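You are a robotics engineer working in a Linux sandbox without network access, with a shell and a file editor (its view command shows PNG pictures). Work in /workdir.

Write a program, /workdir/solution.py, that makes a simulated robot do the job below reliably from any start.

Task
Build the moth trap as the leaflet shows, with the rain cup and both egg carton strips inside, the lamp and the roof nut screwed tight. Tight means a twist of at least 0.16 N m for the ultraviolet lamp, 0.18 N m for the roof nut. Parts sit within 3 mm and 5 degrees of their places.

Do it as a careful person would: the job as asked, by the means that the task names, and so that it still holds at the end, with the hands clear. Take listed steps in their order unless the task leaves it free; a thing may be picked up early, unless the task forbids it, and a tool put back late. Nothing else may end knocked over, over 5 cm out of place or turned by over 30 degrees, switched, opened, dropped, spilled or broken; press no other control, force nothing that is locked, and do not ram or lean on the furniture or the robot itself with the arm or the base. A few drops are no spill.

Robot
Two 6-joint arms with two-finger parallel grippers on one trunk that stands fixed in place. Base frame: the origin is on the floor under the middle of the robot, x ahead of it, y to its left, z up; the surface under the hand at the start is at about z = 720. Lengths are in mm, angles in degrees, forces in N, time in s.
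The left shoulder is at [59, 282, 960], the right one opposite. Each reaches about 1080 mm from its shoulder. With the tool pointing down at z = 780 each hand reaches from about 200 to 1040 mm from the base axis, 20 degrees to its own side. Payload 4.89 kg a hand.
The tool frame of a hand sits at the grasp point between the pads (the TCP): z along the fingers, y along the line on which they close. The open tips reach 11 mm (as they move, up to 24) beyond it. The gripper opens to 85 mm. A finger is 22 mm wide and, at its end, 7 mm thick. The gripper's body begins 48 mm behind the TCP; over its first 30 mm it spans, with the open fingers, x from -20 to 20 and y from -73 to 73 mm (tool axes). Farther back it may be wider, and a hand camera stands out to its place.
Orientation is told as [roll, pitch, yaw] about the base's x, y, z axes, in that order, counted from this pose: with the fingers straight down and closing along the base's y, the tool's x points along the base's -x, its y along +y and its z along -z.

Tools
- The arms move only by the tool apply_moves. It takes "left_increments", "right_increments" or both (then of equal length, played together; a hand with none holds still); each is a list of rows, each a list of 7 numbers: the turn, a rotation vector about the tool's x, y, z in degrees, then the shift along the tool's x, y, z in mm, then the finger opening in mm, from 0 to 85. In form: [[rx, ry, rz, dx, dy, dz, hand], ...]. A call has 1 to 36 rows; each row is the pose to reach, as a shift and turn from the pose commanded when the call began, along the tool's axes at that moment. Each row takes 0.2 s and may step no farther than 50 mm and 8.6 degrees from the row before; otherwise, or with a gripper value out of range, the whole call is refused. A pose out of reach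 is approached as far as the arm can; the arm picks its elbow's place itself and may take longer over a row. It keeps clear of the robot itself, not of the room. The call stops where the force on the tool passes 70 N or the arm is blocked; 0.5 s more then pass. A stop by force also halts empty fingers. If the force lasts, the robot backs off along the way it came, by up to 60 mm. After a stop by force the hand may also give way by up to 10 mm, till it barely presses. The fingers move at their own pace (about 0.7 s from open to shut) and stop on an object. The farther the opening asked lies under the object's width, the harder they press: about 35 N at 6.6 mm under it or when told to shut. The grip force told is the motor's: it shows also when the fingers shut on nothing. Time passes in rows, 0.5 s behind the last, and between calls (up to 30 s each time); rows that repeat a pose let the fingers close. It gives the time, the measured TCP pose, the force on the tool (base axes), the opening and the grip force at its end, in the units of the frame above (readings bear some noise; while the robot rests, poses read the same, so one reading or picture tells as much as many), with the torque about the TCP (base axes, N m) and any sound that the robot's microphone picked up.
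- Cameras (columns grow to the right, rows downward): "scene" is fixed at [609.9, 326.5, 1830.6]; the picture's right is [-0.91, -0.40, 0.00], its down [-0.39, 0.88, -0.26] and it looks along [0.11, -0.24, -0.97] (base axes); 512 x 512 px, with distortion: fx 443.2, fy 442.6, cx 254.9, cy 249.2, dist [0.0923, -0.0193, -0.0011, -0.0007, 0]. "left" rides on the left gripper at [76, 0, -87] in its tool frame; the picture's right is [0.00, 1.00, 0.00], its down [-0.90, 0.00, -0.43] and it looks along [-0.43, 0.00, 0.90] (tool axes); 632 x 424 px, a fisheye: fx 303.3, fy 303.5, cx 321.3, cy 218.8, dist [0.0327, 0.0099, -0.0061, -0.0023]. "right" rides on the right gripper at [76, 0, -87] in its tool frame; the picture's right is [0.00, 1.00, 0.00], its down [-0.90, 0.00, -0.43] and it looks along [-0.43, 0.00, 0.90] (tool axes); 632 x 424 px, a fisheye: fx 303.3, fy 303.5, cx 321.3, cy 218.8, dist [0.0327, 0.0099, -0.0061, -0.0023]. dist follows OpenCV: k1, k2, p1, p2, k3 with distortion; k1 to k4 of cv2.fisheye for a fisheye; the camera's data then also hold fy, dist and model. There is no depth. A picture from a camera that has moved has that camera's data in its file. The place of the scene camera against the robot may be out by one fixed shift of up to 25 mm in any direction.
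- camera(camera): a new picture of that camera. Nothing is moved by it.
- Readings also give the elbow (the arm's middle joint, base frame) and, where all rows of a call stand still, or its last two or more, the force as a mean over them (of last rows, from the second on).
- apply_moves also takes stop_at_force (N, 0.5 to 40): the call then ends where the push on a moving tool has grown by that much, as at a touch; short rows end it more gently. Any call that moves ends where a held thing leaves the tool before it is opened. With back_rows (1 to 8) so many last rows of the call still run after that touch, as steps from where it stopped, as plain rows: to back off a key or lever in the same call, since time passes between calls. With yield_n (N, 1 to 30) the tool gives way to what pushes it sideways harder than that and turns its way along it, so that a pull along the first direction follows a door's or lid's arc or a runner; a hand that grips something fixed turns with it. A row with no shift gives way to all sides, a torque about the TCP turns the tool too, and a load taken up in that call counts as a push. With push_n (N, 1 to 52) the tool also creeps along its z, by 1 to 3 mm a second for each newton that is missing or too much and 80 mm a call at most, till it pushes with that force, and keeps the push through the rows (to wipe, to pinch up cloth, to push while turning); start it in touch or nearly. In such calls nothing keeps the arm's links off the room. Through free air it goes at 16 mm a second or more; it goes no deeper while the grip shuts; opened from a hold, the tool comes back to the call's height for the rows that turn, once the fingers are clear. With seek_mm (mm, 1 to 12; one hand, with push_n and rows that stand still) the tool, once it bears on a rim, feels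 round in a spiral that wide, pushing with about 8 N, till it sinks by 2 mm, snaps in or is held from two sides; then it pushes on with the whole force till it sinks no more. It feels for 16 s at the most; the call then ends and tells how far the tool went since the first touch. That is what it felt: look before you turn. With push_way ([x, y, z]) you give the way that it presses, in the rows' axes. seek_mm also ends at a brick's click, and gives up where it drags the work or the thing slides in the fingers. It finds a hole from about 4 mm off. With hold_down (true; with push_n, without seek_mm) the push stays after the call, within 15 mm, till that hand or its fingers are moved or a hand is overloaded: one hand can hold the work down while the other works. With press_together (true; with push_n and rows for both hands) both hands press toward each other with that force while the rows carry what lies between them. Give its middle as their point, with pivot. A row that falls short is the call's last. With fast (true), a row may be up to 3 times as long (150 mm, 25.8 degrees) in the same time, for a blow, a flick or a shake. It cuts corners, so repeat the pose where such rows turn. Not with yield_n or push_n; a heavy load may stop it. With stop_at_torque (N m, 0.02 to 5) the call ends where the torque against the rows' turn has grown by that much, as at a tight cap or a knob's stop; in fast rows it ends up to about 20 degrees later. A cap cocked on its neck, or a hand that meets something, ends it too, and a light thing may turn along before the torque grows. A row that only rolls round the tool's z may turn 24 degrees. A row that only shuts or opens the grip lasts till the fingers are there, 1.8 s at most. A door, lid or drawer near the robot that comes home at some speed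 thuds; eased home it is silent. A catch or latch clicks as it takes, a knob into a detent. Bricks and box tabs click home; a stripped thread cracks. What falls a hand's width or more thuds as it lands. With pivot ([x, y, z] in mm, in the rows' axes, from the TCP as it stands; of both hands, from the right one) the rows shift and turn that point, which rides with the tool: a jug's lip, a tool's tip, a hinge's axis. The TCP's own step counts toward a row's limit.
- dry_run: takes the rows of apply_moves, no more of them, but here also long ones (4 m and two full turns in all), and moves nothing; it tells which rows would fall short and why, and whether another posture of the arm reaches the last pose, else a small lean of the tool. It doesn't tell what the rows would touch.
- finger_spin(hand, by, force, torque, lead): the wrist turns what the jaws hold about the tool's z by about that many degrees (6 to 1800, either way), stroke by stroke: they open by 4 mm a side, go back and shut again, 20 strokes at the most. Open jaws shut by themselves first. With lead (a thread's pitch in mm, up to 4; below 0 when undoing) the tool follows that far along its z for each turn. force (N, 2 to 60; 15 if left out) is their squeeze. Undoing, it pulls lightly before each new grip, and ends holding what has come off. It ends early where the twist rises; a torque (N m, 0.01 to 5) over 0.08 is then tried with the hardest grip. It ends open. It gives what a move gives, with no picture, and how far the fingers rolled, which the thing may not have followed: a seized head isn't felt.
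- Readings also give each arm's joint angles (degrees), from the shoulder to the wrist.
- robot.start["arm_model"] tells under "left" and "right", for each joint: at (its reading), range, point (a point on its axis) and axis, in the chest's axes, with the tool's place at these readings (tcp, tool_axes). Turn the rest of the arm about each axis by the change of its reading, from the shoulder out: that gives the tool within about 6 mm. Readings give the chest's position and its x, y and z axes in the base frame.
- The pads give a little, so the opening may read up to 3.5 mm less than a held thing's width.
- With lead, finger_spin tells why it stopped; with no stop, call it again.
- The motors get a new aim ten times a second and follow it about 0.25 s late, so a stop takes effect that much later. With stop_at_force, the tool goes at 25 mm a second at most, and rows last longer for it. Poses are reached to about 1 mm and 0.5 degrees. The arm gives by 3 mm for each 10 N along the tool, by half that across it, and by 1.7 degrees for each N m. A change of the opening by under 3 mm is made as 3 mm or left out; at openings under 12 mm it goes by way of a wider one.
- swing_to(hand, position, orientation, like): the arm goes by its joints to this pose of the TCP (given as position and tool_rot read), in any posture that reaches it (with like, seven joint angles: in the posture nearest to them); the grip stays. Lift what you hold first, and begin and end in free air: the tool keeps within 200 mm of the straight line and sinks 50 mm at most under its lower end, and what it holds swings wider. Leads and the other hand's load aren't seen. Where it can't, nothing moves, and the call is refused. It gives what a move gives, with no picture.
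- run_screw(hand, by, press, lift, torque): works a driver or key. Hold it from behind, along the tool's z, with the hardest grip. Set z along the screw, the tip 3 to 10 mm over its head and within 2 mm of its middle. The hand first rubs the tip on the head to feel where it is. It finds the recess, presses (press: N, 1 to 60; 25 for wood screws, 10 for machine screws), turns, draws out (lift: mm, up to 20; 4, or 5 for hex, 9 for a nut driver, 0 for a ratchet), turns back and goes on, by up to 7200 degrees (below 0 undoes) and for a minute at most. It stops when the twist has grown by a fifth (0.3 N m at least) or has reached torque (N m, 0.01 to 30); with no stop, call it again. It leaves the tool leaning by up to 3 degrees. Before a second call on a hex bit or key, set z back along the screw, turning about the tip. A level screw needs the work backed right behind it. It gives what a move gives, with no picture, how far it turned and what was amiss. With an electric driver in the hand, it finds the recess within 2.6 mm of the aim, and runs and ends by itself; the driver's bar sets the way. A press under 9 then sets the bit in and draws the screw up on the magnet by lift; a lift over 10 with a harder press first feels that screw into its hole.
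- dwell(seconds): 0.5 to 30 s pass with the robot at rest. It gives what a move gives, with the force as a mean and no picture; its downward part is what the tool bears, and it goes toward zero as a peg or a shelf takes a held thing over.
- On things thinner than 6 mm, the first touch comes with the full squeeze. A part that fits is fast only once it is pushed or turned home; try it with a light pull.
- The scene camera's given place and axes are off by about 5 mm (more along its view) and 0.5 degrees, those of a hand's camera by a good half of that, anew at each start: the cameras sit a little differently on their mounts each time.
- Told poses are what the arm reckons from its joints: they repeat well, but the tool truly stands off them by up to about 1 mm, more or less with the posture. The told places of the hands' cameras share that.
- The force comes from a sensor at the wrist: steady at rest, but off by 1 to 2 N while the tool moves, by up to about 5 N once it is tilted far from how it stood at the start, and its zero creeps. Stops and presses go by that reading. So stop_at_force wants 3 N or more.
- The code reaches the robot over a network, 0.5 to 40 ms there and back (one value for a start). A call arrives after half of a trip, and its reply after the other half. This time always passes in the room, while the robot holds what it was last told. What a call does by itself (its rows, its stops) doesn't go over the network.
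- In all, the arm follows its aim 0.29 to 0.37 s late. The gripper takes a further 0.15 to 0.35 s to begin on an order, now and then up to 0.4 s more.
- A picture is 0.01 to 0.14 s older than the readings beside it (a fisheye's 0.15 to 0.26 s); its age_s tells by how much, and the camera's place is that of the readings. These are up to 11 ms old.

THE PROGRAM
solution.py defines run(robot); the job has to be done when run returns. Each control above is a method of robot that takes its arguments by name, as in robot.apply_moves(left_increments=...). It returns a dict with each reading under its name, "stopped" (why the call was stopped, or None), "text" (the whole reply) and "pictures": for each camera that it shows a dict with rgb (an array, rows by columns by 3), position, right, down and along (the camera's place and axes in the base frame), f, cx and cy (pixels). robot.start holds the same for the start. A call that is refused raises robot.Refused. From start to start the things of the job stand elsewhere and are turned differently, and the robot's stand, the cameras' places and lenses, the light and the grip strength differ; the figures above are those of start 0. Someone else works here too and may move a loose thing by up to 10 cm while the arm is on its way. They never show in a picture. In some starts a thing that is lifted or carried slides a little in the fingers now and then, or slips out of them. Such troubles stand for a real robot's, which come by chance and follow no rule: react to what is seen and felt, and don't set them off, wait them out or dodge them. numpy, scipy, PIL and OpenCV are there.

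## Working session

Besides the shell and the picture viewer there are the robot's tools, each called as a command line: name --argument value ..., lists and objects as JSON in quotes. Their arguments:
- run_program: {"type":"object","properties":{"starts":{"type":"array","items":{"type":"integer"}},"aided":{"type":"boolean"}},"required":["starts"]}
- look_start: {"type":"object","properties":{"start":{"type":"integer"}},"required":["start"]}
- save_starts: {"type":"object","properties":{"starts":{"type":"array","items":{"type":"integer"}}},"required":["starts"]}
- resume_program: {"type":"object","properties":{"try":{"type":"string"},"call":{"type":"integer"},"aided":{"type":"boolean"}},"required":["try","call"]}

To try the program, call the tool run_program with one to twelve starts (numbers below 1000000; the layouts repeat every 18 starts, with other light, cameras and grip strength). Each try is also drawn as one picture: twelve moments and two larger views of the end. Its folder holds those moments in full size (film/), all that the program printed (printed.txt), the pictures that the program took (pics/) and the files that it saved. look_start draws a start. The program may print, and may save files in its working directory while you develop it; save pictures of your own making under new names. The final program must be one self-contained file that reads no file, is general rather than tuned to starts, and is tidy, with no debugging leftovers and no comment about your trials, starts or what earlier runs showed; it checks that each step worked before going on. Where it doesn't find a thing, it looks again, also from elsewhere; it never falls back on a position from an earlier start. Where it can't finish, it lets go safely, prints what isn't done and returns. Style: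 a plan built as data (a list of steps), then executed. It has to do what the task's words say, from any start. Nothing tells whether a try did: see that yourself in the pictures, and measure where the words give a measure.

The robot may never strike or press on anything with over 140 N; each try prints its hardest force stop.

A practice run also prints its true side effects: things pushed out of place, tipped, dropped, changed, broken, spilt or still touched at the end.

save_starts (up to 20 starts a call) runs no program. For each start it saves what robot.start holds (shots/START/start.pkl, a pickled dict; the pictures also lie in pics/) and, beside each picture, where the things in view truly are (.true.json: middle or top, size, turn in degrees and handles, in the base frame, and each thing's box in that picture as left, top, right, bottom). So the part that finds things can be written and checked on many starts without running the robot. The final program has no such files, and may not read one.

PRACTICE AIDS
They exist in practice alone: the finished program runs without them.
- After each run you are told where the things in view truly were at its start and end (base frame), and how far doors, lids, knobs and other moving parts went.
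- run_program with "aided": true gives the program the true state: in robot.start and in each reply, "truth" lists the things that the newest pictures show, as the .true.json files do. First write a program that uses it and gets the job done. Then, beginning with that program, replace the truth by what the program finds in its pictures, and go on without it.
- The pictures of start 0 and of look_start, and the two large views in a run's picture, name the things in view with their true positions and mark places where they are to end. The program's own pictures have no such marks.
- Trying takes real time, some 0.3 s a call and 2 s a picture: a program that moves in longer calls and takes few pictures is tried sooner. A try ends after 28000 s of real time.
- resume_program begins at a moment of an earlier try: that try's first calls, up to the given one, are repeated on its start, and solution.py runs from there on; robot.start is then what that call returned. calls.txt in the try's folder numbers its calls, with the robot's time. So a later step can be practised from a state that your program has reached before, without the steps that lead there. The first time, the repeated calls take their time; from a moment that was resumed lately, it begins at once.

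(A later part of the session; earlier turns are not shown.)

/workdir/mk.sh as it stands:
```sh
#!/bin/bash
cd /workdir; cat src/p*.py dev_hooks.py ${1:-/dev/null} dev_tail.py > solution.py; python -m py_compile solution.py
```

run_program --starts '[80,81,82,83,84,85,86,87,88,89,90,91]'

```text
start 80: the program ran to its end; ended at 900 s after 357 calls; force stops 0; side effects: none; picture: runs/044_start80/film.png
truly, at the start (base frame, mm): moth trap tub middle [759.0, 114.0, 757.0], turned -11.0 degrees; egg carton strip middle [661.0, -71.0, 740.0], turned -2.0 degrees; egg carton strip middle [706.0, -293.0, 740.0], turned 104.0 degrees; rain cup middle [680.0, -133.0, 737.0], turned 72.0 degrees; funnel lid middle [859.0, 449.0, 748.0], turned 179.0 degrees; vane middle [658.0, 446.0, 774.0], turned -99.0 degrees; vane middle [651.0, 405.0, 774.0], turned -99.0 degrees; vane middle [644.0, 363.0, 774.0], turned -99.0 degrees; vane middle [637.0, 322.0, 774.0], turned -99.0 degrees; rain roof middle [960.0, -156.0, 730.0], turned -3.0 degrees; ultraviolet lamp middle [629.0, 271.0, 793.0], turned -99.0 degrees; roof nut middle [892.0, -301.0, 728.0], turned -93.0 degrees; vane rack middle [643.0, 357.0, 732.0], turned -99.0 degrees
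truly, at the end (base frame, mm): moth trap tub middle [730.0, 79.0, 757.0], turned -13.0 degrees; egg carton strip middle [741.0, 129.0, 744.0], turned -13.0 degrees; rain cup middle [729.0, 79.0, 741.0], turned 88.0 degrees; funnel lid middle [730.0, 79.0, 796.0], turned 167.0 degrees; vane middle [719.0, 29.0, 846.0], turned 167.0 degrees; vane middle [680.0, 91.0, 846.0], turned -103.0 degrees; vane middle [743.0, 129.0, 846.0], turned 167.0 degrees; vane middle [781.0, 68.0, 846.0], turned -103.0 degrees; rain roof middle [730.0, 79.0, 914.0], turned 13.0 degrees; ultraviolet lamp middle [730.0, 79.0, 873.0], turned -104.0 degrees; roof nut middle [730.0, 79.0, 932.0], turned -97.0 degrees; vane rack middle [643.0, 357.0, 732.0], turned -99.0 degrees
The moth trap is built.

start 81: the program ran to its end; ended at 940 s after 375 calls; force stops 0; side effects: none; picture: runs/044_start81/film.png
truly, at the start (base frame, mm): moth trap tub middle [831.0, 65.0, 757.0], turned 136.0 degrees; egg carton strip middle [639.0, -136.0, 740.0], turned -153.0 degrees; egg carton strip middle [656.0, -331.0, 740.0], turned 99.0 degrees; rain cup middle [803.0, -356.0, 737.0], turned 40.0 degrees; funnel lid middle [887.0, 375.0, 748.0], turned 158.0 degrees; vane middle [675.0, 467.0, 774.0], turned -82.0 degrees; vane middle [681.0, 426.0, 774.0], turned -82.0 degrees; vane middle [686.0, 384.0, 774.0], turned -82.0 degrees; vane middle [692.0, 343.0, 774.0], turned -82.0 degrees; rain roof middle [851.0, -210.0, 730.0], turned -158.0 degrees; ultraviolet lamp middle [699.0, 291.0, 793.0], turned -82.0 degrees; roof nut middle [613.0, 40.0, 728.0], turned -71.0 degrees; vane rack middle [687.0, 378.0, 732.0], turned -82.0 degrees
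truly, at the end (base frame, mm): moth trap tub middle [758.0, 81.0, 757.0], turned 118.0 degrees; egg carton strip middle [803.0, 105.0, 744.0], turned 118.0 degrees; rain cup middle [758.0, 81.0, 741.0], turned 68.0 degrees; funnel lid middle [759.0, 81.0, 796.0], turned 118.0 degrees; vane middle [783.0, 35.0, 846.0], turned -152.0 degrees; vane middle [713.0, 57.0, 846.0], turned -62.0 degrees; vane middle [734.0, 127.0, 846.0], turned -152.0 degrees; vane middle [804.0, 105.0, 846.0], turned -62.0 degrees; rain roof middle [758.0, 81.0, 914.0], turned -137.0 degrees; ultraviolet lamp middle [759.0, 81.0, 873.0], turned -114.0 degrees; roof nut middle [759.0, 81.0, 932.0], turned -100.0 degrees; vane rack middle [687.0, 378.0, 732.0], turned -82.0 degrees
The moth trap is built.

start 82: the program ran to its end; ended at 1115 s after 461 calls; force stops 0; side effects: none; picture: runs/044_start82/film.png
truly, at the start (base frame, mm): moth trap tub middle [817.0, 61.0, 757.0], turned -157.0 degrees; egg carton strip middle [636.0, 35.0, 740.0], turned -72.0 degrees; egg carton strip middle [774.0, -390.0, 740.0], turned -2.0 degrees; rain cup middle [642.0, -282.0, 737.0], turned 83.0 degrees; funnel lid middle [969.0, 347.0, 748.0], turned 131.0 degrees; vane middle [700.0, 420.0, 774.0], turned -108.0 degrees; vane middle [687.0, 380.0, 774.0], turned -108.0 degrees; vane middle [674.0, 340.0, 774.0], turned -108.0 degrees; vane middle [661.0, 300.0, 774.0], turned -108.0 degrees; rain roof middle [810.0, -180.0, 730.0], turned -90.0 degrees; ultraviolet lamp middle [646.0, 250.0, 793.0], turned -108.0 degrees; roof nut middle [663.0, -175.0, 728.0], turned -57.0 degrees; vane rack middle [672.0, 334.0, 732.0], turned -108.0 degrees
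truly, at the end (base frame, mm): moth trap tub middle [748.0, 47.0, 757.0], turned -175.0 degrees; egg carton strip middle [743.0, 96.0, 744.0], turned -175.0 degrees; rain cup middle [748.0, 48.0, 741.0], turned 87.0 degrees; funnel lid middle [749.0, 48.0, 796.0], turned 5.0 degrees; vane middle [754.0, -4.0, 846.0], turned -175.0 degrees; vane middle [697.0, 43.0, 846.0], turned -85.0 degrees; vane middle [745.0, 100.0, 846.0], turned -175.0 degrees; vane middle [800.0, 52.0, 846.0], turned -85.0 degrees; rain roof middle [749.0, 48.0, 914.0], turned -93.0 degrees; ultraviolet lamp middle [749.0, 48.0, 873.0], turned -122.0 degrees; roof nut middle [749.0, 48.0, 932.0], turned -76.0 degrees; vane rack middle [672.0, 334.0, 732.0], turned -108.0 degrees
lay egg carton strip 1 in its fence: the egg carton strip slipped out of the fingers
press the funnel lid on: the funnel lid slipped out of the fingers
press the funnel lid on: the funnel lid slipped out of the fingers
put the roof on: the rain roof slipped out of the fingers
The moth trap is built.

start 83: the program ran to its end; ended at 872 s after 361 calls; force stops 0; side effects: none; picture: runs/044_start83/film.png
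truly, at the start (base frame, mm): moth trap tub middle [858.0, 113.0, 757.0], turned 46.0 degrees; egg carton strip middle [655.0, -15.0, 740.0], turned -41.0 degrees; egg carton strip middle [674.0, -210.0, 740.0], turned 160.0 degrees; rain cup middle [777.0, -247.0, 737.0], turned 28.0 degrees; funnel lid middle [868.0, 450.0, 748.0], turned 108.0 degrees; vane middle [673.0, 473.0, 774.0], turned -90.0 degrees; vane middle [673.0, 431.0, 774.0], turned -90.0 degrees; vane middle [674.0, 389.0, 774.0], turned -90.0 degrees; vane middle [674.0, 347.0, 774.0], turned -90.0 degrees; rain roof middle [943.0, -141.0, 730.0], turned 14.0 degrees; ultraviolet lamp middle [674.0, 295.0, 793.0], turned -90.0 degrees; roof nut middle [763.0, -101.0, 728.0], turned -40.0 degrees; vane rack middle [674.0, 383.0, 732.0], turned -90.0 degrees
truly, at the end (base frame, mm): moth trap tub middle [718.0, 109.0, 757.0], turned 46.0 degrees; egg carton strip middle [753.0, 74.0, 744.0], turned -135.0 degrees; rain cup middle [717.0, 109.0, 741.0], turned 43.0 degrees; funnel lid middle [719.0, 109.0, 796.0], turned 46.0 degrees; vane middle [682.0, 71.0, 846.0], turned -44.0 degrees; vane middle [682.0, 145.0, 846.0], turned -135.0 degrees; vane middle [755.0, 146.0, 846.0], turned -44.0 degrees; vane middle [755.0, 73.0, 846.0], turned -135.0 degrees; rain roof middle [718.0, 109.0, 914.0], turned 29.0 degrees; ultraviolet lamp middle [719.0, 109.0, 873.0], turned -98.0 degrees; roof nut middle [719.0, 109.0, 932.0], turned -41.0 degrees; vane rack middle [674.0, 383.0, 732.0], turned -90.0 degrees
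The moth trap is built.

start 84: the program ran to its end; ended at 1098 s after 450 calls; force stops 0; side effects: none; picture: runs/044_start84/film.png
truly, at the start (base frame, mm): moth trap tub middle [694.0, 74.0, 757.0], turned -174.0 degrees; egg carton strip middle [902.0, 78.0, 740.0], turned -57.0 degrees; egg carton strip middle [646.0, -230.0, 740.0], turned 77.0 degrees; rain cup middle [884.0, -358.0, 737.0], turned -94.0 degrees; funnel lid middle [910.0, 316.0, 748.0], turned 69.0 degrees; vane middle [719.0, 447.0, 774.0], turned -106.0 degrees; vane middle [708.0, 407.0, 774.0], turned -106.0 degrees; vane middle [696.0, 367.0, 774.0], turned -106.0 degrees; vane middle [684.0, 326.0, 774.0], turned -106.0 degrees; rain roof middle [842.0, -211.0, 730.0], turned -140.0 degrees; ultraviolet lamp middle [670.0, 276.0, 793.0], turned -106.0 degrees; roof nut middle [847.0, -60.0, 728.0], turned -29.0 degrees; vane rack middle [694.0, 361.0, 732.0], turned -106.0 degrees
truly, at the end (base frame, mm): moth trap tub middle [686.0, 76.0, 757.0], turned -180.0 degrees; egg carton strip middle [686.0, 25.0, 744.0], turned -180.0 degrees; egg carton strip middle [686.0, 126.0, 744.0], turned 180.0 degrees; rain cup middle [686.0, 75.0, 741.0], turned -65.0 degrees; funnel lid middle [686.0, 76.0, 796.0], turned 90.0 degrees; vane middle [738.0, 76.0, 846.0], turned -90.0 degrees; vane middle [685.0, 24.0, 846.0], turned 180.0 degrees; vane middle [635.0, 77.0, 846.0], turned -90.0 degrees; vane middle [688.0, 127.0, 846.0], turned 180.0 degrees; rain roof middle [686.0, 75.0, 914.0], turned -115.0 degrees; ultraviolet lamp middle [686.0, 76.0, 873.0], turned -135.0 degrees; roof nut middle [686.0, 76.0, 932.0], turned -45.0 degrees; vane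 rack middle [694.0, 361.0, 732.0], turned -106.0 degrees
stand vane 1 in its slot: the vane does not go into its place
The moth trap is built.

start 85: the program ran to its end; ended at 924 s after 382 calls; force stops 0; side effects: none; picture: runs/044_start85/film.png
truly, at the start (base frame, mm): moth trap tub middle [836.0, 14.0, 757.0], turned -162.0 degrees; egg carton strip middle [624.0, -13.0, 740.0], turned 158.0 degrees; egg carton strip middle [660.0, -411.0, 740.0], turned 65.0 degrees; rain cup middle [864.0, -368.0, 737.0], turned -89.0 degrees; funnel lid middle [836.0, 360.0, 748.0], turned 86.0 degrees; vane middle [585.0, 342.0, 774.0], turned -72.0 degrees; vane middle [598.0, 302.0, 774.0], turned -72.0 degrees; vane middle [611.0, 262.0, 774.0], turned -72.0 degrees; vane middle [624.0, 222.0, 774.0], turned -72.0 degrees; rain roof middle [804.0, -200.0, 730.0], turned -90.0 degrees; ultraviolet lamp middle [640.0, 173.0, 793.0], turned -72.0 degrees; roof nut middle [817.0, -425.0, 728.0], turned 42.0 degrees; vane rack middle [613.0, 256.0, 732.0], turned -72.0 degrees
truly, at the end (base frame, mm): moth trap tub middle [732.0, 20.0, 757.0], turned -169.0 degrees; egg carton strip middle [723.0, 70.0, 744.0], turned -169.0 degrees; egg carton strip middle [740.0, -28.0, 744.0], turned 11.0 degrees; rain cup middle [732.0, 21.0, 741.0], turned -78.0 degrees; funnel lid middle [731.0, 20.0, 796.0], turned 101.0 degrees; vane middle [782.0, 28.0, 846.0], turned -79.0 degrees; vane middle [740.0, -31.0, 846.0], turned -169.0 degrees; vane middle [680.0, 12.0, 846.0], turned -79.0 degrees; vane middle [723.0, 71.0, 846.0], turned -169.0 degrees; rain roof middle [731.0, 20.0, 914.0], turned -79.0 degrees; ultraviolet lamp middle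 [731.0, 20.0, 873.0], turned -82.0 degrees; roof nut middle [731.0, 20.0, 932.0], turned 75.0 degrees; vane rack middle [613.0, 255.0, 732.0], turned -72.0 degrees
The moth trap is built.

start 86: the program ran to its end; ended at 2656 s after 856 calls; force stops 0; side effects: none; picture: runs/044_start86/film.png
truly, at the start (base frame, mm): moth trap tub middle [841.0, 78.0, 757.0], turned 154.0 degrees; egg carton strip middle [663.0, 123.0, 740.0], turned -99.0 degrees; egg carton strip middle [764.0, -351.0, 740.0], turned 145.0 degrees; rain cup middle [681.0, -121.0, 737.0], turned 144.0 degrees; funnel lid middle [995.0, 425.0, 748.0], turned -113.0 degrees; vane middle [768.0, 516.0, 774.0], turned -107.0 degrees; vane middle [756.0, 476.0, 774.0], turned -107.0 degrees; vane middle [743.0, 436.0, 774.0], turned -107.0 degrees; vane middle [730.0, 396.0, 774.0], turned -107.0 degrees; rain roof middle [876.0, -156.0, 730.0], turned -104.0 degrees; ultraviolet lamp middle [715.0, 346.0, 793.0], turned -107.0 degrees; roof nut middle [899.0, -292.0, 728.0], turned 163.0 degrees
truly, at the end (base frame, mm): moth trap tub middle [910.0, 35.0, 757.0], turned 130.0 degrees; egg carton strip middle [871.0, 1.0, 741.0], turned -50.0 degrees; egg carton strip middle [764.0, -351.0, 740.0], turned 145.0 degrees; rain cup middle [909.0, 35.0, 741.0], turned -126.0 degrees; funnel lid middle [995.0, 425.0, 748.0], turned -113.0 degrees; vane middle [768.0, 516.0, 774.0], turned -107.0 degrees; vane middle [756.0, 476.0, 774.0], turned -107.0 degrees; vane middle [743.0, 436.0, 774.0], turned -107.0 degrees; vane middle [730.0, 396.0, 774.0], turned -107.0 degrees; rain roof middle [877.0, -168.0, 730.0], turned -103.0 degrees; ultraviolet lamp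 middle [715.0, 346.0, 793.0], turned -107.0 degrees; roof nut middle [899.0, -292.0, 728.0], turned 163.0 degrees; vane rack middle [741.0, 430.0, 732.0], turned -107.0 degrees
lay egg carton strip 1 in its fence: the egg carton strip slipped out of the fingers
lay egg carton strip 1 in its fence: the egg carton strip slipped out of the fingers
lay egg carton strip 1 in its fence: the egg carton strip does not stay upright
lay egg carton strip 1 in its fence: the egg carton strip does not stay upright
lay egg carton strip 1 in its fence: the egg carton strip does not stay upright
lay egg carton strip 1 in its fence: the egg carton strip does not stay upright
lay egg carton strip 1 in its fence: the egg carton strip does not stay upright
lay egg carton strip 1 in its fence: the egg carton strip does not stay upright
lay egg carton strip 1 in its fence: the egg carton strip does not stay upright
Not done: lay egg carton strip 1 in its fence; lay egg carton strip 2 in its fence; press the funnel lid on; screw the lamp in tight; stand vane 1 in its slot; stand vane 2 in its slot; stand vane 3 in its slot; stand vane 4 in its slot; put the roof on; screw the roof nut on tight

start 87: the program ran to its end; ended at 983 s after 405 calls; force stops 0; side effects: none; picture: runs/044_start87/film.png
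truly, at the start (base frame, mm): moth trap tub middle [835.0, 176.0, 757.0], turned 96.0 degrees; egg carton strip middle [782.0, -79.0, 740.0], turned 62.0 degrees; egg carton strip middle [790.0, -253.0, 740.0], turned 93.0 degrees; rain cup middle [697.0, -140.0, 737.0], turned 91.0 degrees; funnel lid middle [838.0, 399.0, 748.0], turned -178.0 degrees; vane middle [674.0, 553.0, 774.0], turned -87.0 degrees; vane middle [676.0, 511.0, 774.0], turned -87.0 degrees; vane middle [679.0, 469.0, 774.0], turned -87.0 degrees; vane middle [681.0, 427.0, 774.0], turned -87.0 degrees; rain roof middle [932.0, -83.0, 730.0], turned 174.0 degrees; ultraviolet lamp middle [684.0, 375.0, 793.0], turned -87.0 degrees; roof nut middle [983.0, -296.0, 728.0], turned 13.0 degrees; vane rack middle [679.0, 463.0, 732.0], turned -87.0 degrees
truly, at the end (base frame, mm): moth trap tub middle [744.0, 66.0, 757.0], turned 75.0 degrees; egg carton strip middle [793.0, 53.0, 744.0], turned 75.0 degrees; rain cup middle [744.0, 66.0, 741.0], turned 101.0 degrees; funnel lid middle [745.0, 66.0, 796.0], turned 165.0 degrees; vane middle [731.0, 16.0, 846.0], turned 165.0 degrees; vane middle [696.0, 81.0, 846.0], turned -105.0 degrees; vane middle [760.0, 115.0, 846.0], turned 165.0 degrees; vane middle [795.0, 53.0, 846.0], turned -105.0 degrees; rain roof middle [745.0, 65.0, 914.0], turned -178.0 degrees; ultraviolet lamp middle [745.0, 66.0, 873.0], turned -131.0 degrees; roof nut middle [745.0, 66.0, 932.0], turned 0.0 degrees; vane rack middle [679.0, 463.0, 732.0], turned -87.0 degrees
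The moth trap is built.

start 88: the program ran to its end; ended at 1120 s after 481 calls; force stops 0; side effects: none; picture: runs/044_start88/film.png
truly, at the start (base frame, mm): moth trap tub middle [909.0, 115.0, 757.0], turned -31.0 degrees; egg carton strip middle [655.0, 46.0, 740.0], turned -161.0 degrees; egg carton strip middle [686.0, -259.0, 740.0], turned 88.0 degrees; rain cup middle [706.0, -360.0, 737.0], turned -4.0 degrees; funnel lid middle [899.0, 423.0, 748.0], turned -14.0 degrees; vane middle [663.0, 356.0, 774.0], turned -89.0 degrees; vane middle [664.0, 314.0, 774.0], turned -89.0 degrees; vane middle [665.0, 272.0, 774.0], turned -89.0 degrees; vane middle [666.0, 230.0, 774.0], turned -89.0 degrees; rain roof middle [862.0, -125.0, 730.0], turned -87.0 degrees; ultraviolet lamp middle [667.0, 178.0, 793.0], turned -89.0 degrees; roof nut middle [868.0, -283.0, 728.0], turned -158.0 degrees; vane rack middle [665.0, 266.0, 732.0], turned -89.0 degrees
truly, at the end (base frame, mm): moth trap tub middle [733.0, 36.0, 757.0], turned -65.0 degrees; egg carton strip middle [778.0, 57.0, 744.0], turned -65.0 degrees; rain cup middle [733.0, 36.0, 741.0], turned 21.0 degrees; funnel lid middle [733.0, 36.0, 796.0], turned -65.0 degrees; vane middle [755.0, -11.0, 846.0], turned -155.0 degrees; vane middle [686.0, 15.0, 846.0], turned -65.0 degrees; vane middle [711.0, 83.0, 846.0], turned -155.0 degrees; vane middle [780.0, 58.0, 846.0], turned -65.0 degrees; rain roof middle [733.0, 36.0, 914.0], turned -59.0 degrees; ultraviolet lamp middle [733.0, 36.0, 873.0], turned -87.0 degrees; roof nut middle [733.0, 36.0, 932.0], turned -130.0 degrees; vane rack middle [665.0, 267.0, 732.0], turned -89.0 degrees
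bring the tub within reach: the egg carton strip slipped out of the fingers
lay egg carton strip 1 in its fence: the egg carton strip slipped out of the fingers
The moth trap is built.

start 89: the program ran to its end; ended at 1212 s after 534 calls; force stops 0; side effects: none; picture: runs/044_start89/film.png
truly, at the start (base frame, mm): moth trap tub middle [829.0, 29.0, 757.0], turned -167.0 degrees; egg carton strip middle [665.0, -143.0, 740.0], turned 96.0 degrees; egg carton strip middle [727.0, -425.0, 740.0], turned 66.0 degrees; rain cup middle [636.0, -318.0, 737.0], turned -24.0 degrees; funnel lid middle [945.0, 256.0, 748.0], turned -1.0 degrees; vane middle [689.0, 435.0, 774.0], turned -64.0 degrees; vane middle [708.0, 397.0, 774.0], turned -64.0 degrees; vane middle [726.0, 360.0, 774.0], turned -64.0 degrees; vane middle [745.0, 322.0, 774.0], turned -64.0 degrees; rain roof middle [832.0, -194.0, 730.0], turned -13.0 degrees; ultraviolet lamp middle [768.0, 276.0, 793.0], turned -64.0 degrees; roof nut middle [894.0, -432.0, 728.0], turned -6.0 degrees; vane rack middle [729.0, 354.0, 732.0], turned -64.0 degrees
truly, at the end (base frame, mm): moth trap tub middle [736.0, 43.0, 757.0], turned -165.0 degrees; egg carton strip middle [725.0, 91.0, 744.0], turned 15.0 degrees; egg carton strip middle [750.0, -5.0, 744.0], turned 15.0 degrees; rain cup middle [736.0, 43.0, 741.0], turned -10.0 degrees; funnel lid middle [737.0, 42.0, 796.0], turned -75.0 degrees; vane middle [686.0, 31.0, 846.0], turned -75.0 degrees; vane middle [726.0, 93.0, 846.0], turned -165.0 degrees; vane middle [787.0, 56.0, 846.0], turned -75.0 degrees; vane middle [748.0, -8.0, 846.0], turned -165.0 degrees; rain roof middle [736.0, 42.0, 914.0], turned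 0.0 degrees; ultraviolet lamp middle [737.0, 42.0, 873.0], turned -103.0 degrees; roof nut middle [737.0, 42.0, 932.0], turned -7.0 degrees; vane rack middle [730.0, 353.0, 732.0], turned -64.0 degrees
stand vane 1 in its slot: the vane does not go into its place
stand vane 1 in its slot: the vane does not keep still
stand vane 1 in its slot: the vane does not keep still
stand vane 1 in its slot: the vane is not where it was
The moth trap is built.

start 90: the program ran to its end; ended at 1359 s after 565 calls; force stops 0; side effects: none; picture: runs/044_start90/film.png
truly, at the start (base frame, mm): moth trap tub middle [901.0, 143.0, 757.0], turned 57.0 degrees; egg carton strip middle [726.0, 158.0, 740.0], turned -110.0 degrees; egg carton strip middle [986.0, -271.0, 740.0], turned 92.0 degrees; rain cup middle [678.0, -334.0, 737.0], turned -7.0 degrees; funnel lid middle [906.0, 423.0, 748.0], turned -10.0 degrees; vane middle [722.0, 514.0, 774.0], turned -97.0 degrees; vane middle [718.0, 472.0, 774.0], turned -97.0 degrees; vane middle [713.0, 430.0, 774.0], turned -97.0 degrees; vane middle [708.0, 389.0, 774.0], turned -97.0 degrees; rain roof middle [780.0, -104.0, 730.0], turned -88.0 degrees; ultraviolet lamp middle [702.0, 337.0, 793.0], turned -97.0 degrees; roof nut middle [855.0, -316.0, 728.0], turned 81.0 degrees; vane rack middle [712.0, 424.0, 732.0], turned -97.0 degrees
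truly, at the end (base frame, mm): moth trap tub middle [765.0, 58.0, 757.0], turned 45.0 degrees; egg carton strip middle [731.0, 93.0, 744.0], turned 45.0 degrees; rain cup middle [765.0, 59.0, 741.0], turned 7.0 degrees; funnel lid middle [766.0, 58.0, 796.0], turned -45.0 degrees; vane middle [801.0, 20.0, 846.0], turned -135.0 degrees; vane middle [727.0, 23.0, 846.0], turned -45.0 degrees; vane middle [731.0, 96.0, 846.0], turned -135.0 degrees; vane middle [804.0, 93.0, 846.0], turned -45.0 degrees; rain roof middle [765.0, 58.0, 914.0], turned -81.0 degrees; ultraviolet lamp middle [766.0, 58.0, 873.0], turned -112.0 degrees; roof nut middle [766.0, 58.0, 932.0], turned 66.0 degrees; vane rack middle [711.0, 424.0, 732.0], turned -97.0 degrees
lay egg carton strip 2 in its fence: the egg carton strip slipped out of the fingers
stand vane 3 in its slot: the vane does not go into its place
The moth trap is built.

start 91: the program ran to its end; ended at 970 s after 423 calls; force stops 0; side effects: none; picture: runs/044_start91/film.png
truly, at the start (base frame, mm): moth trap tub middle [921.0, -117.0, 757.0], turned 91.0 degrees; egg carton strip middle [881.0, -370.0, 740.0], turned -74.0 degrees; egg carton strip middle [736.0, -341.0, 740.0], turned 117.0 degrees; rain cup middle [627.0, -355.0, 737.0], turned -87.0 degrees; funnel lid middle [836.0, 225.0, 748.0], turned 94.0 degrees; vane middle [677.0, 291.0, 774.0], turned -94.0 degrees; vane middle [675.0, 249.0, 774.0], turned -94.0 degrees; vane middle [672.0, 207.0, 774.0], turned -94.0 degrees; vane middle [669.0, 165.0, 774.0], turned -94.0 degrees; rain roof middle [686.0, -114.0, 730.0], turned 120.0 degrees; ultraviolet lamp middle [665.0, 113.0, 793.0], turned -94.0 degrees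; roof nut middle [751.0, -449.0, 728.0], turned 49.0 degrees; vane rack middle [671.0, 201.0, 732.0], turned -94.0 degrees
truly, at the end (base frame, mm): moth trap tub middle [686.0, -42.0, 757.0], turned 83.0 degrees; egg carton strip middle [737.0, -48.0, 744.0], turned 83.0 degrees; rain cup middle [686.0, -41.0, 741.0], turned -65.0 degrees; funnel lid middle [686.0, -42.0, 796.0], turned 83.0 degrees; vane middle [678.0, -93.0, 846.0], turned 173.0 degrees; vane middle [634.0, -36.0, 846.0], turned -97.0 degrees; vane middle [694.0, 10.0, 846.0], turned 173.0 degrees; vane middle [737.0, -50.0, 846.0], turned -97.0 degrees; rain roof middle [687.0, -43.0, 914.0], turned 112.0 degrees; ultraviolet lamp middle [686.0, -42.0, 873.0], turned -95.0 degrees; roof nut middle [686.0, -42.0, 932.0], turned 53.0 degrees
The moth trap is built.
```

View /workdir/runs/044_start86/film.png

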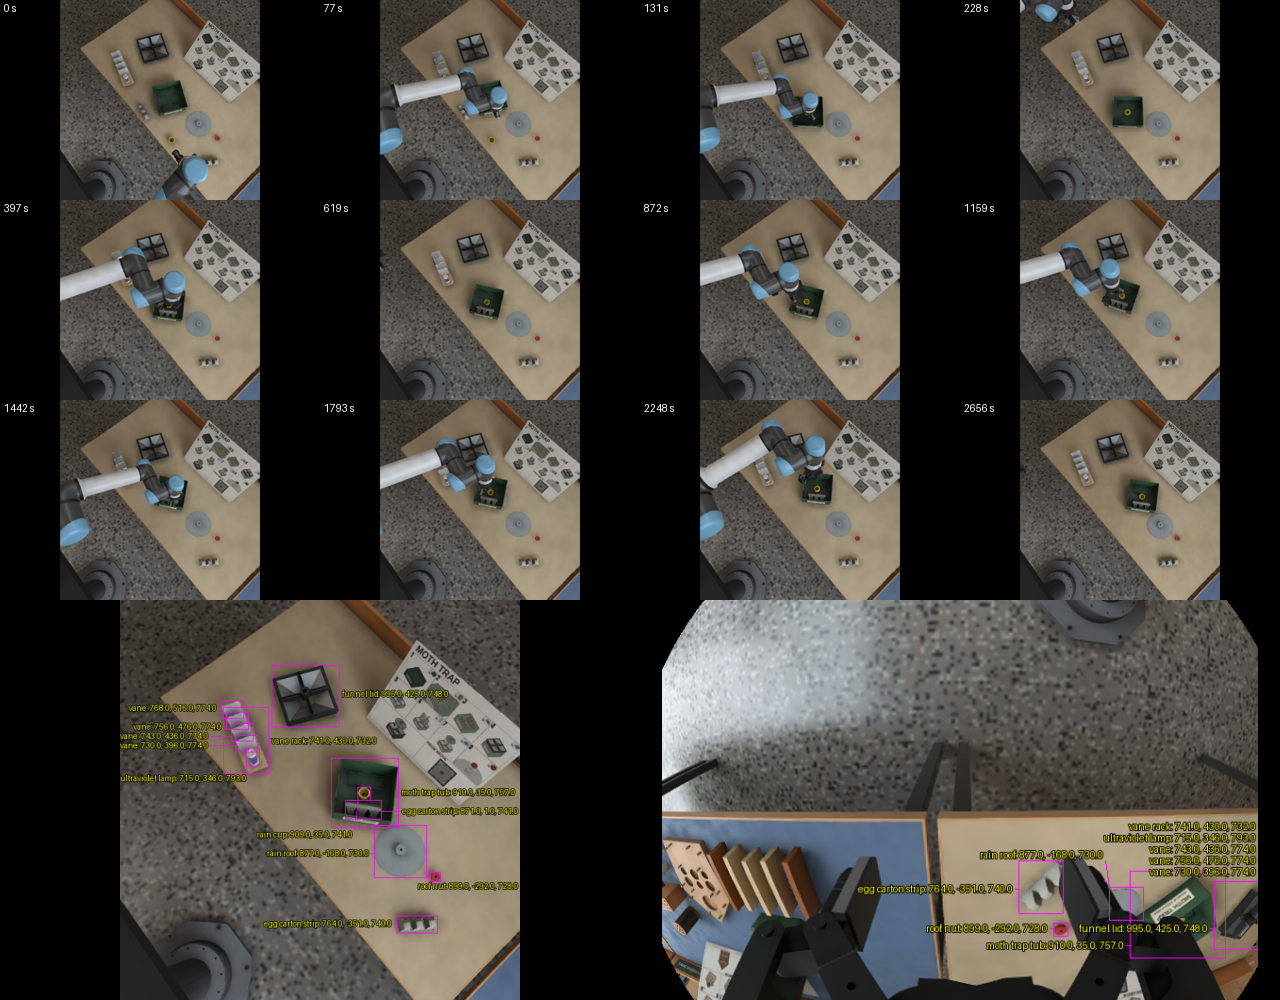

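View /workdir/runs/044_start89/film.png

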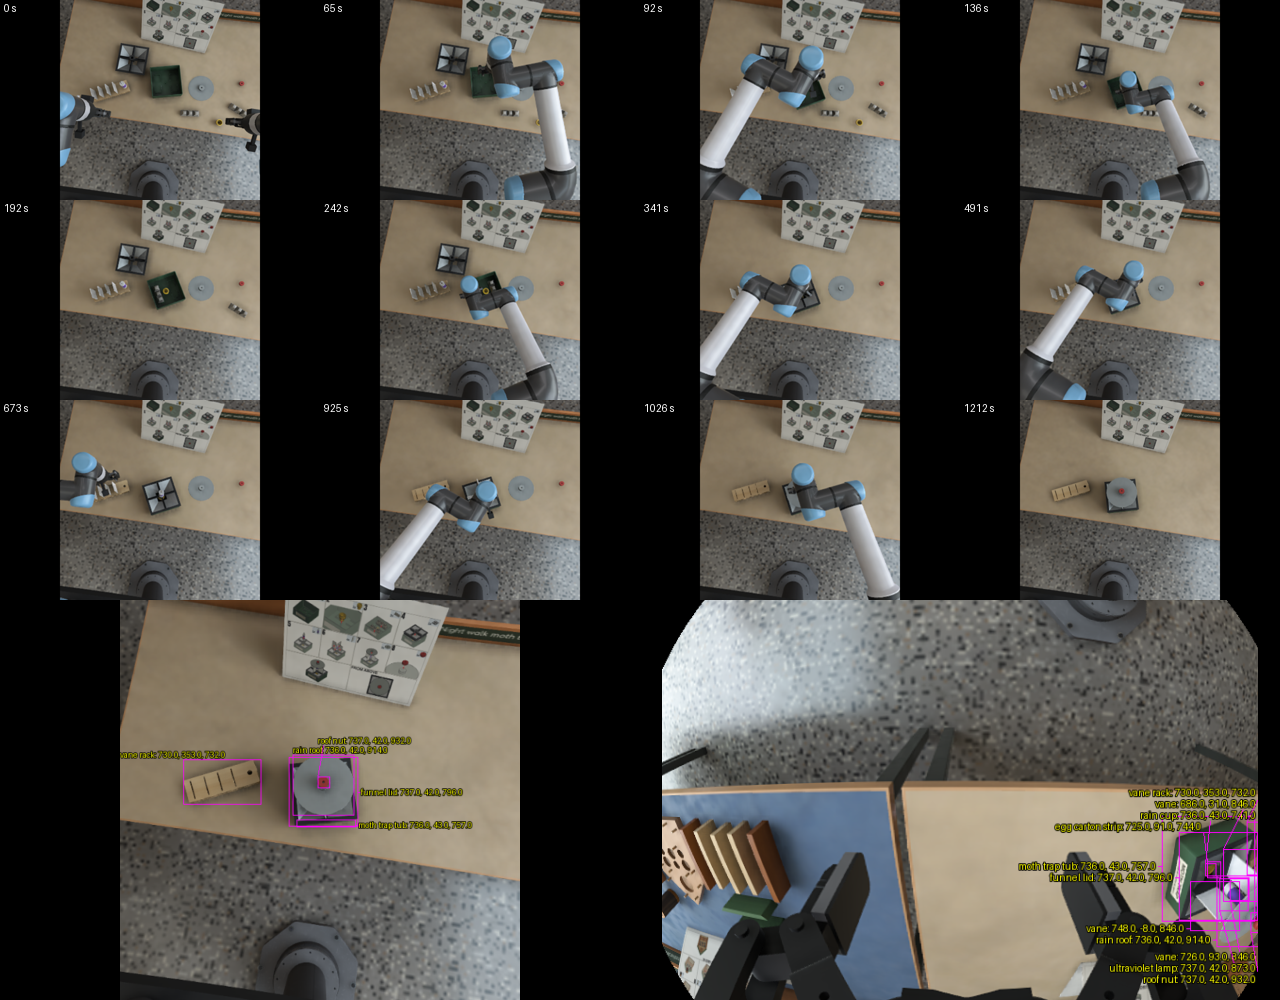

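```bash
cd /workdir; cat dev_hooks.py dev_tail.py; cat ev.sh lg.sh sx.py; ls runs/044_start86 runs/044_start86/pics | head -30; ls runs/044_start86/pics | wc -l
```

```text
# ================================================================ development only
import pickle, time, os, sys
np.set_printoptions(precision=2, suppress=True, linewidth=200)
LOG = open('log.txt', 'w'); CALLS = [0]
def log(*a):
    LOG.write(' '.join(str(x) for x in a) + '\n'); LOG.flush()
_call = Hand.call
def _logged(self, control, **kw):
    CALLS[0] += 1
    short = {k: (f'{len(v)}r {np.round(v[-1], 1).tolist()}' if k.endswith('increments') else v) for k, v in kw.items()}
    try: return _call(self, control, **kw)
    finally: _report(self, control, short, self.last)
_read = Hand.read
def _rd(self, reply):
    self.last = reply; _read(self, reply)
Hand.read = _rd
def _report(self, control, short, r):
    std = ('time_s', 'left_', 'right_', 'chest')
    extra = [l for l in r['text'].split('\n') if l and not l.startswith(std) and 'joints allow' not in l]
    log(f'#{CALLS[0]} t{r["time_s"]:.0f} {control[:6]} {short} -> p{self.pose[:3,3]} rot{np.array(r[self.side+"_tool_rot"])} F{self.force} T{self.torque} gap{self.gap} gf{r[self.side+"_finger_force"]}', '; '.join(extra))
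Hand.call = _logged
_vinit = View.__init__
def _view(self, picture, lens, tool, gap):
    _vinit(self, picture, lens, tool, gap); self.picture = picture
View.__init__ = _view
def _looked(self):
    CALLS[0] += 1
    r = self.robot.camera(camera=self.side); self.truth = r.get('truth')
    v = View(r['pictures'][self.side], self.lens, self.pose, self.gap); v.name = f'{CALLS[0]:03d}{self.side[0]}'
    pickle.dump(dict(truth=self.truth, picture=v.picture, tool=self.pose, gap=self.gap, side=self.side, error=self.lens.error, mount=self.lens.mount, table_colour=self.lens.table_colour), open(v.name + '.pkl', 'wb'))
    log(f'#{CALLS[0]} look {v.name}')
    return v
Hand.look = _looked

_fit = fit
def fit(views, shape, guess, freedom=STANDING, span=8, others=()):
    f = _fit(views, shape, guess, freedom, span, others)
    who = sys._getframe(1).f_code.co_name
    if who not in ('<genexpr>', '<listcomp>', 'look', 'detect', 'detect_fallen', 'detect_vanes'):
        log(f'     fit {who[:6]}{len(views)} {shape.name.split()[-1]} s{f.support:.2f}/{f.count} at {f.pose[:3,3].round(1)} yaw {yaw_of(f.pose):.1f} d{six_of(inverse(guess) @ f.pose).round(1)}')
        FITS.append((views[-1].name, shape.name, f.pose)); pickle.dump(FITS, open('fits.pkl', 'wb'))
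    return f
_slide = Hand.note_slide
def _slid(self, drop):
    log('! slid', round(drop, 1)); _slide(self, drop)
Hand.note_slide = _slid
_lower = lower
def lower(hand, home, force):
    r = _lower(hand, home, force); log('   left', force, six_of(inverse(home) @ hand.load.pose).round(1), 'F', hand.force, 'T', hand.torque, bool(hand.stopped)); return r
def tell(hand, *names):
    log('! truth', [(t['name'].split()[-1], t['centre'], t['yaw'], t['tilt']) for t in hand.truth or [] if any(t['name'].endswith(n) for n in names)])
FITS = []; BENCH = []
_binit = Bench.__init__
def _bi(self, robot):
    _binit(self, robot); BENCH.append(self)
Bench.__init__ = _bi
SHAPES = {s.name: s for s in (TUB, LID, STRIP, CUP, NUT, ROOF, LAMP, VANE, RACK)}
def save(b, name):
    st = dict(calls=CALLS[0], table=b.table, room=b.table_room, parts=[(p.shape.name, p.pose, p.fitted, p.lost, p.fallen, p.origin) for p in b.parts],
              hands=[(h.lens.error, h.lens.table_colour, h.lens.mount if h.lens.mounts else None, h.opening, b.parts.index(h.load) if h.load else None, (h.grasp, h.grasp_seen)) for h in b.hands])
    pickle.dump(st, open(f'state_{CALLS[0]}.pkl', 'wb')); log('=====', name, 'state', CALLS[0])
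def restore(b, path):
    st = pickle.load(open(path, 'rb')); b.table, b.table_room = st['table'], st['room']; CALLS[0] = st['calls']
    b.parts = [Part(SHAPES[n], *r) for n, *r in st['parts']]
    for h, (e, c, m, o, l, g) in zip(b.hands, st['hands']):
        h.lens.error, h.lens.table_colour, h.lens.mounts, h.opening, h.load, (h.grasp, h.grasp_seen) = e, c, [m] * 20, o, None if l is None else b.parts[l], g
_print = print; SAID = []
def print(*a):
    import traceback
    if sys.exc_info()[0] and not issubclass(sys.exc_info()[0], Trouble): log(traceback.format_exc())
    SAID.append(a)
    if SAID.count(a) < 3: _print(*a)
    log('!', *a); save(BENCH[0], 'trouble')

_install = install
def install(b, seat):
    _install(b, seat); save(b, seat.shape.name)

_locate = Bench.locate
def _loc(self, views, part, x, y):
    t = time.time(); save(self, 'locate'); r = _locate(self, views, part, x, y)
    log('! locate', part.shape.name, r, 'fallen' * part.fallen, part.middle.round(1), 'tilt', round(math.degrees(math.acos(min(1, part.pose[2, 2])))), f'{time.time() - t:.0f}s')
    tell(self.nearest_hand(shift(x, y)), part.shape.name)
    if r: FITS.append((views[-1].name, part.shape.name, part.pose)); pickle.dump(FITS, open('fits.pkl', 'wb'))
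    return r
Bench.locate = _loc
_drag = drag_out
def drag_out(b, part):
    log('! drag', part.shape.name); _drag(b, part)
_choose = choose_grip
def choose_grip(b, part, options, goal, hands=None):
    t = time.time(); r = _choose(b, part, options, goal, hands)
    if part.fallen:
        end = r and best_pose(b, r[0], part, inverse(r[1]), goal)[1]
        log('! choose', part.grip.opening, len(options), len(goal.poses), f'{time.time() - t:.0f}s', r and (r[0].side, 'lean', round(tilt_of(part.pose @ r[1])), round(tilt_of(end @ r[1])), 'to', end[:3, 3].round(), round(tilt_of(end))))
    return r

_run = run
def run(robot):
    import traceback
    try: _run(robot)
    except Exception: log(traceback.format_exc()); print('CRASH', traceback.format_exc()[-300:])
#!/bin/bash
# ev.sh dir [from to] : event lines, repeats dropped
/workdir/lg.sh $1 ${2:-0} ${3:-9999} 260 | awk '/^#/{n=$1} /^!|^=====.*trouble/{k=$0; sub(/ [0-9]+s$/,"",k); if(!(k in s)){s[k]=1; print n, $0}}' | grep -v 'truth\|=====' | cut -c1-${4:-150}
#!/bin/bash
# lg.sh dir from to
awk -v a=$2 -v b=$3 '/^#/{n=substr($1,2)+0} n>=a && n<=b' /workdir/runs/$1/log.txt | grep -v "fit detect" | sed -E 's/ +/ /g; s/\[ /[/g; s/ \]/]/g; s/apply_ \{.(left|right)_increments.: ./\1 /; s/-0\.0([],])/0\1/g; s/0\.0([],])/0\1/g; s/, /,/g; s/ \+-\[.*//' | cut -c1-${4:-230}
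# sx.py scale cols dir:num ...
from vis import *
from dev import tile
import sys
fs=[glob.glob(f'runs/{a.split(":")[0]}/{int(a.split(":")[1]):03d}[lr].pkl')[0] for a in sys.argv[3:]]
tile([overlay(load(f),[],scale=float(sys.argv[1])) for f in fs],int(sys.argv[2]),'v/m.png')
runs/044_start86:
calls.txt
film
film.png
pics
printed.txt
solution.py

runs/044_start86/pics:
000_left.json
000_left.png
000_right.json
000_right.png
000_scene.json
000_scene.png
003_left.json
003_left.png
007_left.json
007_left.png
010_left.json
010_left.png
015_left.json
015_left.png
020_right.json
020_right.png
023_right.json
023_right.png
026_right.json
026_right.png
028_right.json
286
```

```bash
cd /workdir && ./mk.sh
```

```text
(no output)
```

run_program --starts '[86,89,84,90]' --aided true

```text
start 86: the program ran to its end; ended at 920 s after 381 calls; force stops 0; side effects: none; picture: runs/045_start86/film.png
truly, at the start (base frame, mm): moth trap tub middle [841.0, 78.0, 757.0], turned 154.0 degrees; egg carton strip middle [663.0, 123.0, 740.0], turned -99.0 degrees; egg carton strip middle [764.0, -351.0, 740.0], turned 145.0 degrees; rain cup middle [681.0, -121.0, 737.0], turned 144.0 degrees; funnel lid middle [995.0, 425.0, 748.0], turned -113.0 degrees; vane middle [768.0, 516.0, 774.0], turned -107.0 degrees; vane middle [756.0, 476.0, 774.0], turned -107.0 degrees; vane middle [743.0, 436.0, 774.0], turned -107.0 degrees; vane middle [730.0, 396.0, 774.0], turned -107.0 degrees; rain roof middle [876.0, -156.0, 730.0], turned -104.0 degrees; ultraviolet lamp middle [715.0, 346.0, 793.0], turned -107.0 degrees; roof nut middle [899.0, -292.0, 728.0], turned 163.0 degrees
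truly, at the end (base frame, mm): moth trap tub middle [760.0, 65.0, 757.0], turned 125.0 degrees; egg carton strip middle [802.0, 92.0, 744.0], turned 124.0 degrees; rain cup middle [760.0, 65.0, 741.0], turned 148.0 degrees; funnel lid middle [761.0, 65.0, 796.0], turned -145.0 degrees; vane middle [789.0, 21.0, 846.0], turned -145.0 degrees; vane middle [716.0, 37.0, 846.0], turned -55.0 degrees; vane middle [732.0, 108.0, 846.0], turned -145.0 degrees; vane middle [804.0, 92.0, 846.0], turned -55.0 degrees; rain roof middle [760.0, 65.0, 914.0], turned -105.0 degrees; ultraviolet lamp middle [761.0, 65.0, 873.0], turned -133.0 degrees; roof nut middle [761.0, 65.0, 932.0], turned 152.0 degrees; vane rack middle [741.0, 430.0, 732.0], turned -107.0 degrees
The moth trap is built.

start 89: the program ran to its end; ended at 980 s after 406 calls; force stops 0; side effects: none; picture: runs/045_start89/film.png
truly, at the start (base frame, mm): moth trap tub middle [829.0, 29.0, 757.0], turned -167.0 degrees; egg carton strip middle [665.0, -143.0, 740.0], turned 96.0 degrees; egg carton strip middle [727.0, -425.0, 740.0], turned 66.0 degrees; rain cup middle [636.0, -318.0, 737.0], turned -24.0 degrees; funnel lid middle [945.0, 256.0, 748.0], turned -1.0 degrees; vane middle [689.0, 435.0, 774.0], turned -64.0 degrees; vane middle [708.0, 397.0, 774.0], turned -64.0 degrees; vane middle [726.0, 360.0, 774.0], turned -64.0 degrees; vane middle [745.0, 322.0, 774.0], turned -64.0 degrees; rain roof middle [832.0, -194.0, 730.0], turned -13.0 degrees; ultraviolet lamp middle [768.0, 276.0, 793.0], turned -64.0 degrees; roof nut middle [894.0, -432.0, 728.0], turned -6.0 degrees; vane rack middle [729.0, 354.0, 732.0], turned -64.0 degrees
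truly, at the end (base frame, mm): moth trap tub middle [744.0, 50.0, 757.0], turned -155.0 degrees; egg carton strip middle [724.0, 95.0, 744.0], turned 25.0 degrees; egg carton strip middle [767.0, 4.0, 744.0], turned 25.0 degrees; rain cup middle [745.0, 50.0, 741.0], turned 0.0 degrees; funnel lid middle [745.0, 50.0, 796.0], turned -65.0 degrees; vane middle [697.0, 30.0, 846.0], turned -65.0 degrees; vane middle [724.0, 97.0, 846.0], turned -155.0 degrees; vane middle [793.0, 71.0, 846.0], turned -65.0 degrees; vane middle [766.0, 3.0, 846.0], turned -155.0 degrees; rain roof middle [745.0, 49.0, 914.0], turned 9.0 degrees; ultraviolet lamp middle [745.0, 50.0, 873.0], turned -93.0 degrees; roof nut middle [745.0, 50.0, 932.0], turned 2.0 degrees; vane rack middle [729.0, 354.0, 732.0], turned -64.0 degrees
lay egg carton strip 2 in its fence: the egg carton strip slipped out of the fingers
The moth trap is built.

start 84: the program ran to its end; ended at 942 s after 382 calls; force stops 0; side effects: none; picture: runs/045_start84/film.png
truly, at the start (base frame, mm): moth trap tub middle [694.0, 74.0, 757.0], turned -174.0 degrees; egg carton strip middle [902.0, 78.0, 740.0], turned -57.0 degrees; egg carton strip middle [646.0, -230.0, 740.0], turned 77.0 degrees; rain cup middle [884.0, -358.0, 737.0], turned -94.0 degrees; funnel lid middle [910.0, 316.0, 748.0], turned 69.0 degrees; vane middle [719.0, 447.0, 774.0], turned -106.0 degrees; vane middle [708.0, 407.0, 774.0], turned -106.0 degrees; vane middle [696.0, 367.0, 774.0], turned -106.0 degrees; vane middle [684.0, 326.0, 774.0], turned -106.0 degrees; rain roof middle [842.0, -211.0, 730.0], turned -140.0 degrees; ultraviolet lamp middle [670.0, 276.0, 793.0], turned -106.0 degrees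; roof nut middle [847.0, -60.0, 728.0], turned -29.0 degrees; vane rack middle [694.0, 361.0, 732.0], turned -106.0 degrees
truly, at the end (base frame, mm): moth trap tub middle [695.0, 73.0, 757.0], turned -176.0 degrees; egg carton strip middle [697.0, 23.0, 744.0], turned -176.0 degrees; egg carton strip middle [692.0, 123.0, 744.0], turned -176.0 degrees; rain cup middle [694.0, 74.0, 741.0], turned -61.0 degrees; funnel lid middle [695.0, 73.0, 796.0], turned 93.0 degrees; vane middle [747.0, 74.0, 846.0], turned -87.0 degrees; vane middle [697.0, 21.0, 846.0], turned -177.0 degrees; vane middle [643.0, 71.0, 846.0], turned -87.0 degrees; vane middle [694.0, 125.0, 846.0], turned -177.0 degrees; rain roof middle [694.0, 72.0, 914.0], turned -108.0 degrees; ultraviolet lamp middle [695.0, 73.0, 873.0], turned -127.0 degrees; roof nut middle [695.0, 73.0, 932.0], turned -45.0 degrees; vane rack middle [694.0, 361.0, 732.0], turned -106.0 degrees
The moth trap is built.

start 90: the program ran to its end; ended at 991 s after 410 calls; force stops 0; side effects: none; picture: runs/045_start90/film.png
truly, at the start (base frame, mm): moth trap tub middle [901.0, 143.0, 757.0], turned 57.0 degrees; egg carton strip middle [726.0, 158.0, 740.0], turned -110.0 degrees; egg carton strip middle [986.0, -271.0, 740.0], turned 92.0 degrees; rain cup middle [678.0, -334.0, 737.0], turned -7.0 degrees; funnel lid middle [906.0, 423.0, 748.0], turned -10.0 degrees; vane middle [722.0, 514.0, 774.0], turned -97.0 degrees; vane middle [718.0, 472.0, 774.0], turned -97.0 degrees; vane middle [713.0, 430.0, 774.0], turned -97.0 degrees; vane middle [708.0, 389.0, 774.0], turned -97.0 degrees; rain roof middle [780.0, -104.0, 730.0], turned -88.0 degrees; ultraviolet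 lamp middle [702.0, 337.0, 793.0], turned -97.0 degrees; roof nut middle [855.0, -316.0, 728.0], turned 81.0 degrees; vane rack middle [712.0, 424.0, 732.0], turned -97.0 degrees
truly, at the end (base frame, mm): moth trap tub middle [760.0, 64.0, 757.0], turned 24.0 degrees; egg carton strip middle [780.0, 17.0, 744.0], turned -156.0 degrees; egg carton strip middle [741.0, 110.0, 744.0], turned 24.0 degrees; rain cup middle [760.0, 64.0, 741.0], turned 22.0 degrees; funnel lid middle [761.0, 65.0, 796.0], turned 24.0 degrees; vane middle [809.0, 84.0, 846.0], turned -66.0 degrees; vane middle [781.0, 17.0, 846.0], turned -156.0 degrees; vane middle [713.0, 46.0, 846.0], turned -66.0 degrees; vane middle [740.0, 112.0, 846.0], turned -156.0 degrees; rain roof middle [761.0, 64.0, 914.0], turned -104.0 degrees; ultraviolet lamp middle [761.0, 65.0, 873.0], turned -127.0 degrees; roof nut middle [761.0, 65.0, 932.0], turned 87.0 degrees; vane rack middle [712.0, 425.0, 732.0], turned -97.0 degrees
The moth trap is built.
```

```bash
cd /workdir && md5sum solution.py && cat src/p*.py | md5sum && wc -l runs/044_start86/calls.txt && sed -n '1,4p;95,175p' runs/044_start86/calls.txt | cut -c1-220; cat runs/044_start86/pics/003_left.json; ls
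```

```text
5178882565b6ee066cbc5fbc5a3f5dca  solution.py
5fa01f1e13f407665e162ce1ba3f7e3b  -
856 runs/044_start86/calls.txt
1 3.0 s apply_moves
2 4.0 s apply_moves
3 4.0 s camera
4 7.3 s apply_moves
95 205.0 s camera
96 206.5 s apply_moves
97 209.0 s apply_moves
98 211.2 s apply_moves
99 215.1 s apply_moves
100 217.3 s apply_moves
101 218.6 s apply_moves
102 220.4 s apply_moves
103 222.5 s apply_moves
104 227.5 s apply_moves
105 234.3 s apply_moves
106 234.3 s camera
107 239.2 s apply_moves
108 240.7 s apply_moves
109 242.7 s apply_moves
110 244.1 s apply_moves
111 245.4 s apply_moves
112 245.4 s camera
113 248.0 s apply_moves
114 248.1 s camera
115 252.5 s apply_moves
116 252.5 s camera
117 264.7 s apply_moves
118 265.9 s apply_moves
119 265.9 s camera
120 268.1 s apply_moves
121 269.3 s apply_moves
122 269.3 s camera
123 271.1 s apply_moves
124 274.1 s apply_moves
125 275.8 s apply_moves
126 275.8 s camera
127 277.8 s apply_moves
128 279.5 s apply_moves
129 284.7 s apply_moves
130 285.8 s apply_moves
131 285.8 s camera
132 287.6 s apply_moves
133 289.1 s apply_moves
134 290.7 s apply_moves
135 294.2 s apply_moves
136 297.6 s apply_moves
137 298.9 s apply_moves
138 298.9 s camera
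139 301.5 s apply_moves
140 301.5 s camera
141 306.0 s apply_moves
142 306.0 s camera
143 332.1 s apply_moves
144 338.8 s apply_moves
145 343.8 s apply_moves
146 345.6 s apply_moves
147 346.6 s apply_moves
148 347.9 s apply_moves
149 349.8 s apply_moves
150 350.8 s apply_moves
151 352.1 s apply_moves
152 354.0 s apply_moves
153 355.0 s apply_moves
154 356.7 s apply_moves
155 358.5 s apply_moves
156 361.9 s apply_moves
157 365.4 s apply_moves
158 366.6 s apply_moves
159 366.6 s camera
160 369.3 s apply_moves
161 369.3 s camera
162 373.8 s apply_moves
163 373.8 s camera
164 396.8 s apply_moves
165 400.2 s apply_moves
166 403.7 s apply_moves
167 413.3 s apply_moves
168 416.1 s apply_moves
169 418.6 s apply_moves
170 419.6 s apply_moves
171 420.7 s apply_moves
172 423.1 s apply_moves
173 424.2 s apply_moves
174 425.3 s apply_moves
175 427.8 s apply_moves
{"position": [600.6, 339.5, 1105.5], "right": [-0.0012, 1.0, 0.0014], "down": [0.8862, 0.0004, 0.4633], "along": [0.4633, 0.0019, -0.8862], "f": 303.3, "cx": 321.3, "cy": 218.8, "fy": 303.5, "dist": [0.0327, 0.0099, -0.0061, -0.0023], "model": "fisheye", "age_s": 0.21}__pycache__
best_lens.pkl
body.py
body_cam.py
body_drop.py
body_early.py
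body_gap.py
body_inject.py
body_rel.py
body_strip.py
cf.py
dev.py
dev_hooks.py
dev_tail.py
e1.py
e2.py
e3.py
e4.py
e5.py
e6.py
e7.py
e8.py
e9.py
ed.py
ev.sh
f1.py
f2.py
f3.py
f4.py
f5.py
feas.py
g1.py
g2.py
g3.py
g4.py
g5.py
g6.py
h1.py
h2.py
lg.sh
lib0.py
lib1.py
lint.py
m2.py
m3.py
m4.py
m5.py
meas.py
mk.sh
mont.py
pics
rel.py
runs
sf.py
sh.py
shots
sm.sh
solution.py
src
src_v4
src_v5
src_v6
src_v7
src_v8
src_v8b
src_v9
st.sh
start0
sx.py
t1.py
t2.py
t3.py
tune.py
v
vis.py
x1.py
x2.py
z1.py
z10.py
z2.py
z3.py
z4.py
z5.py
z6.py
z7.py
z8.py
z9.py
```

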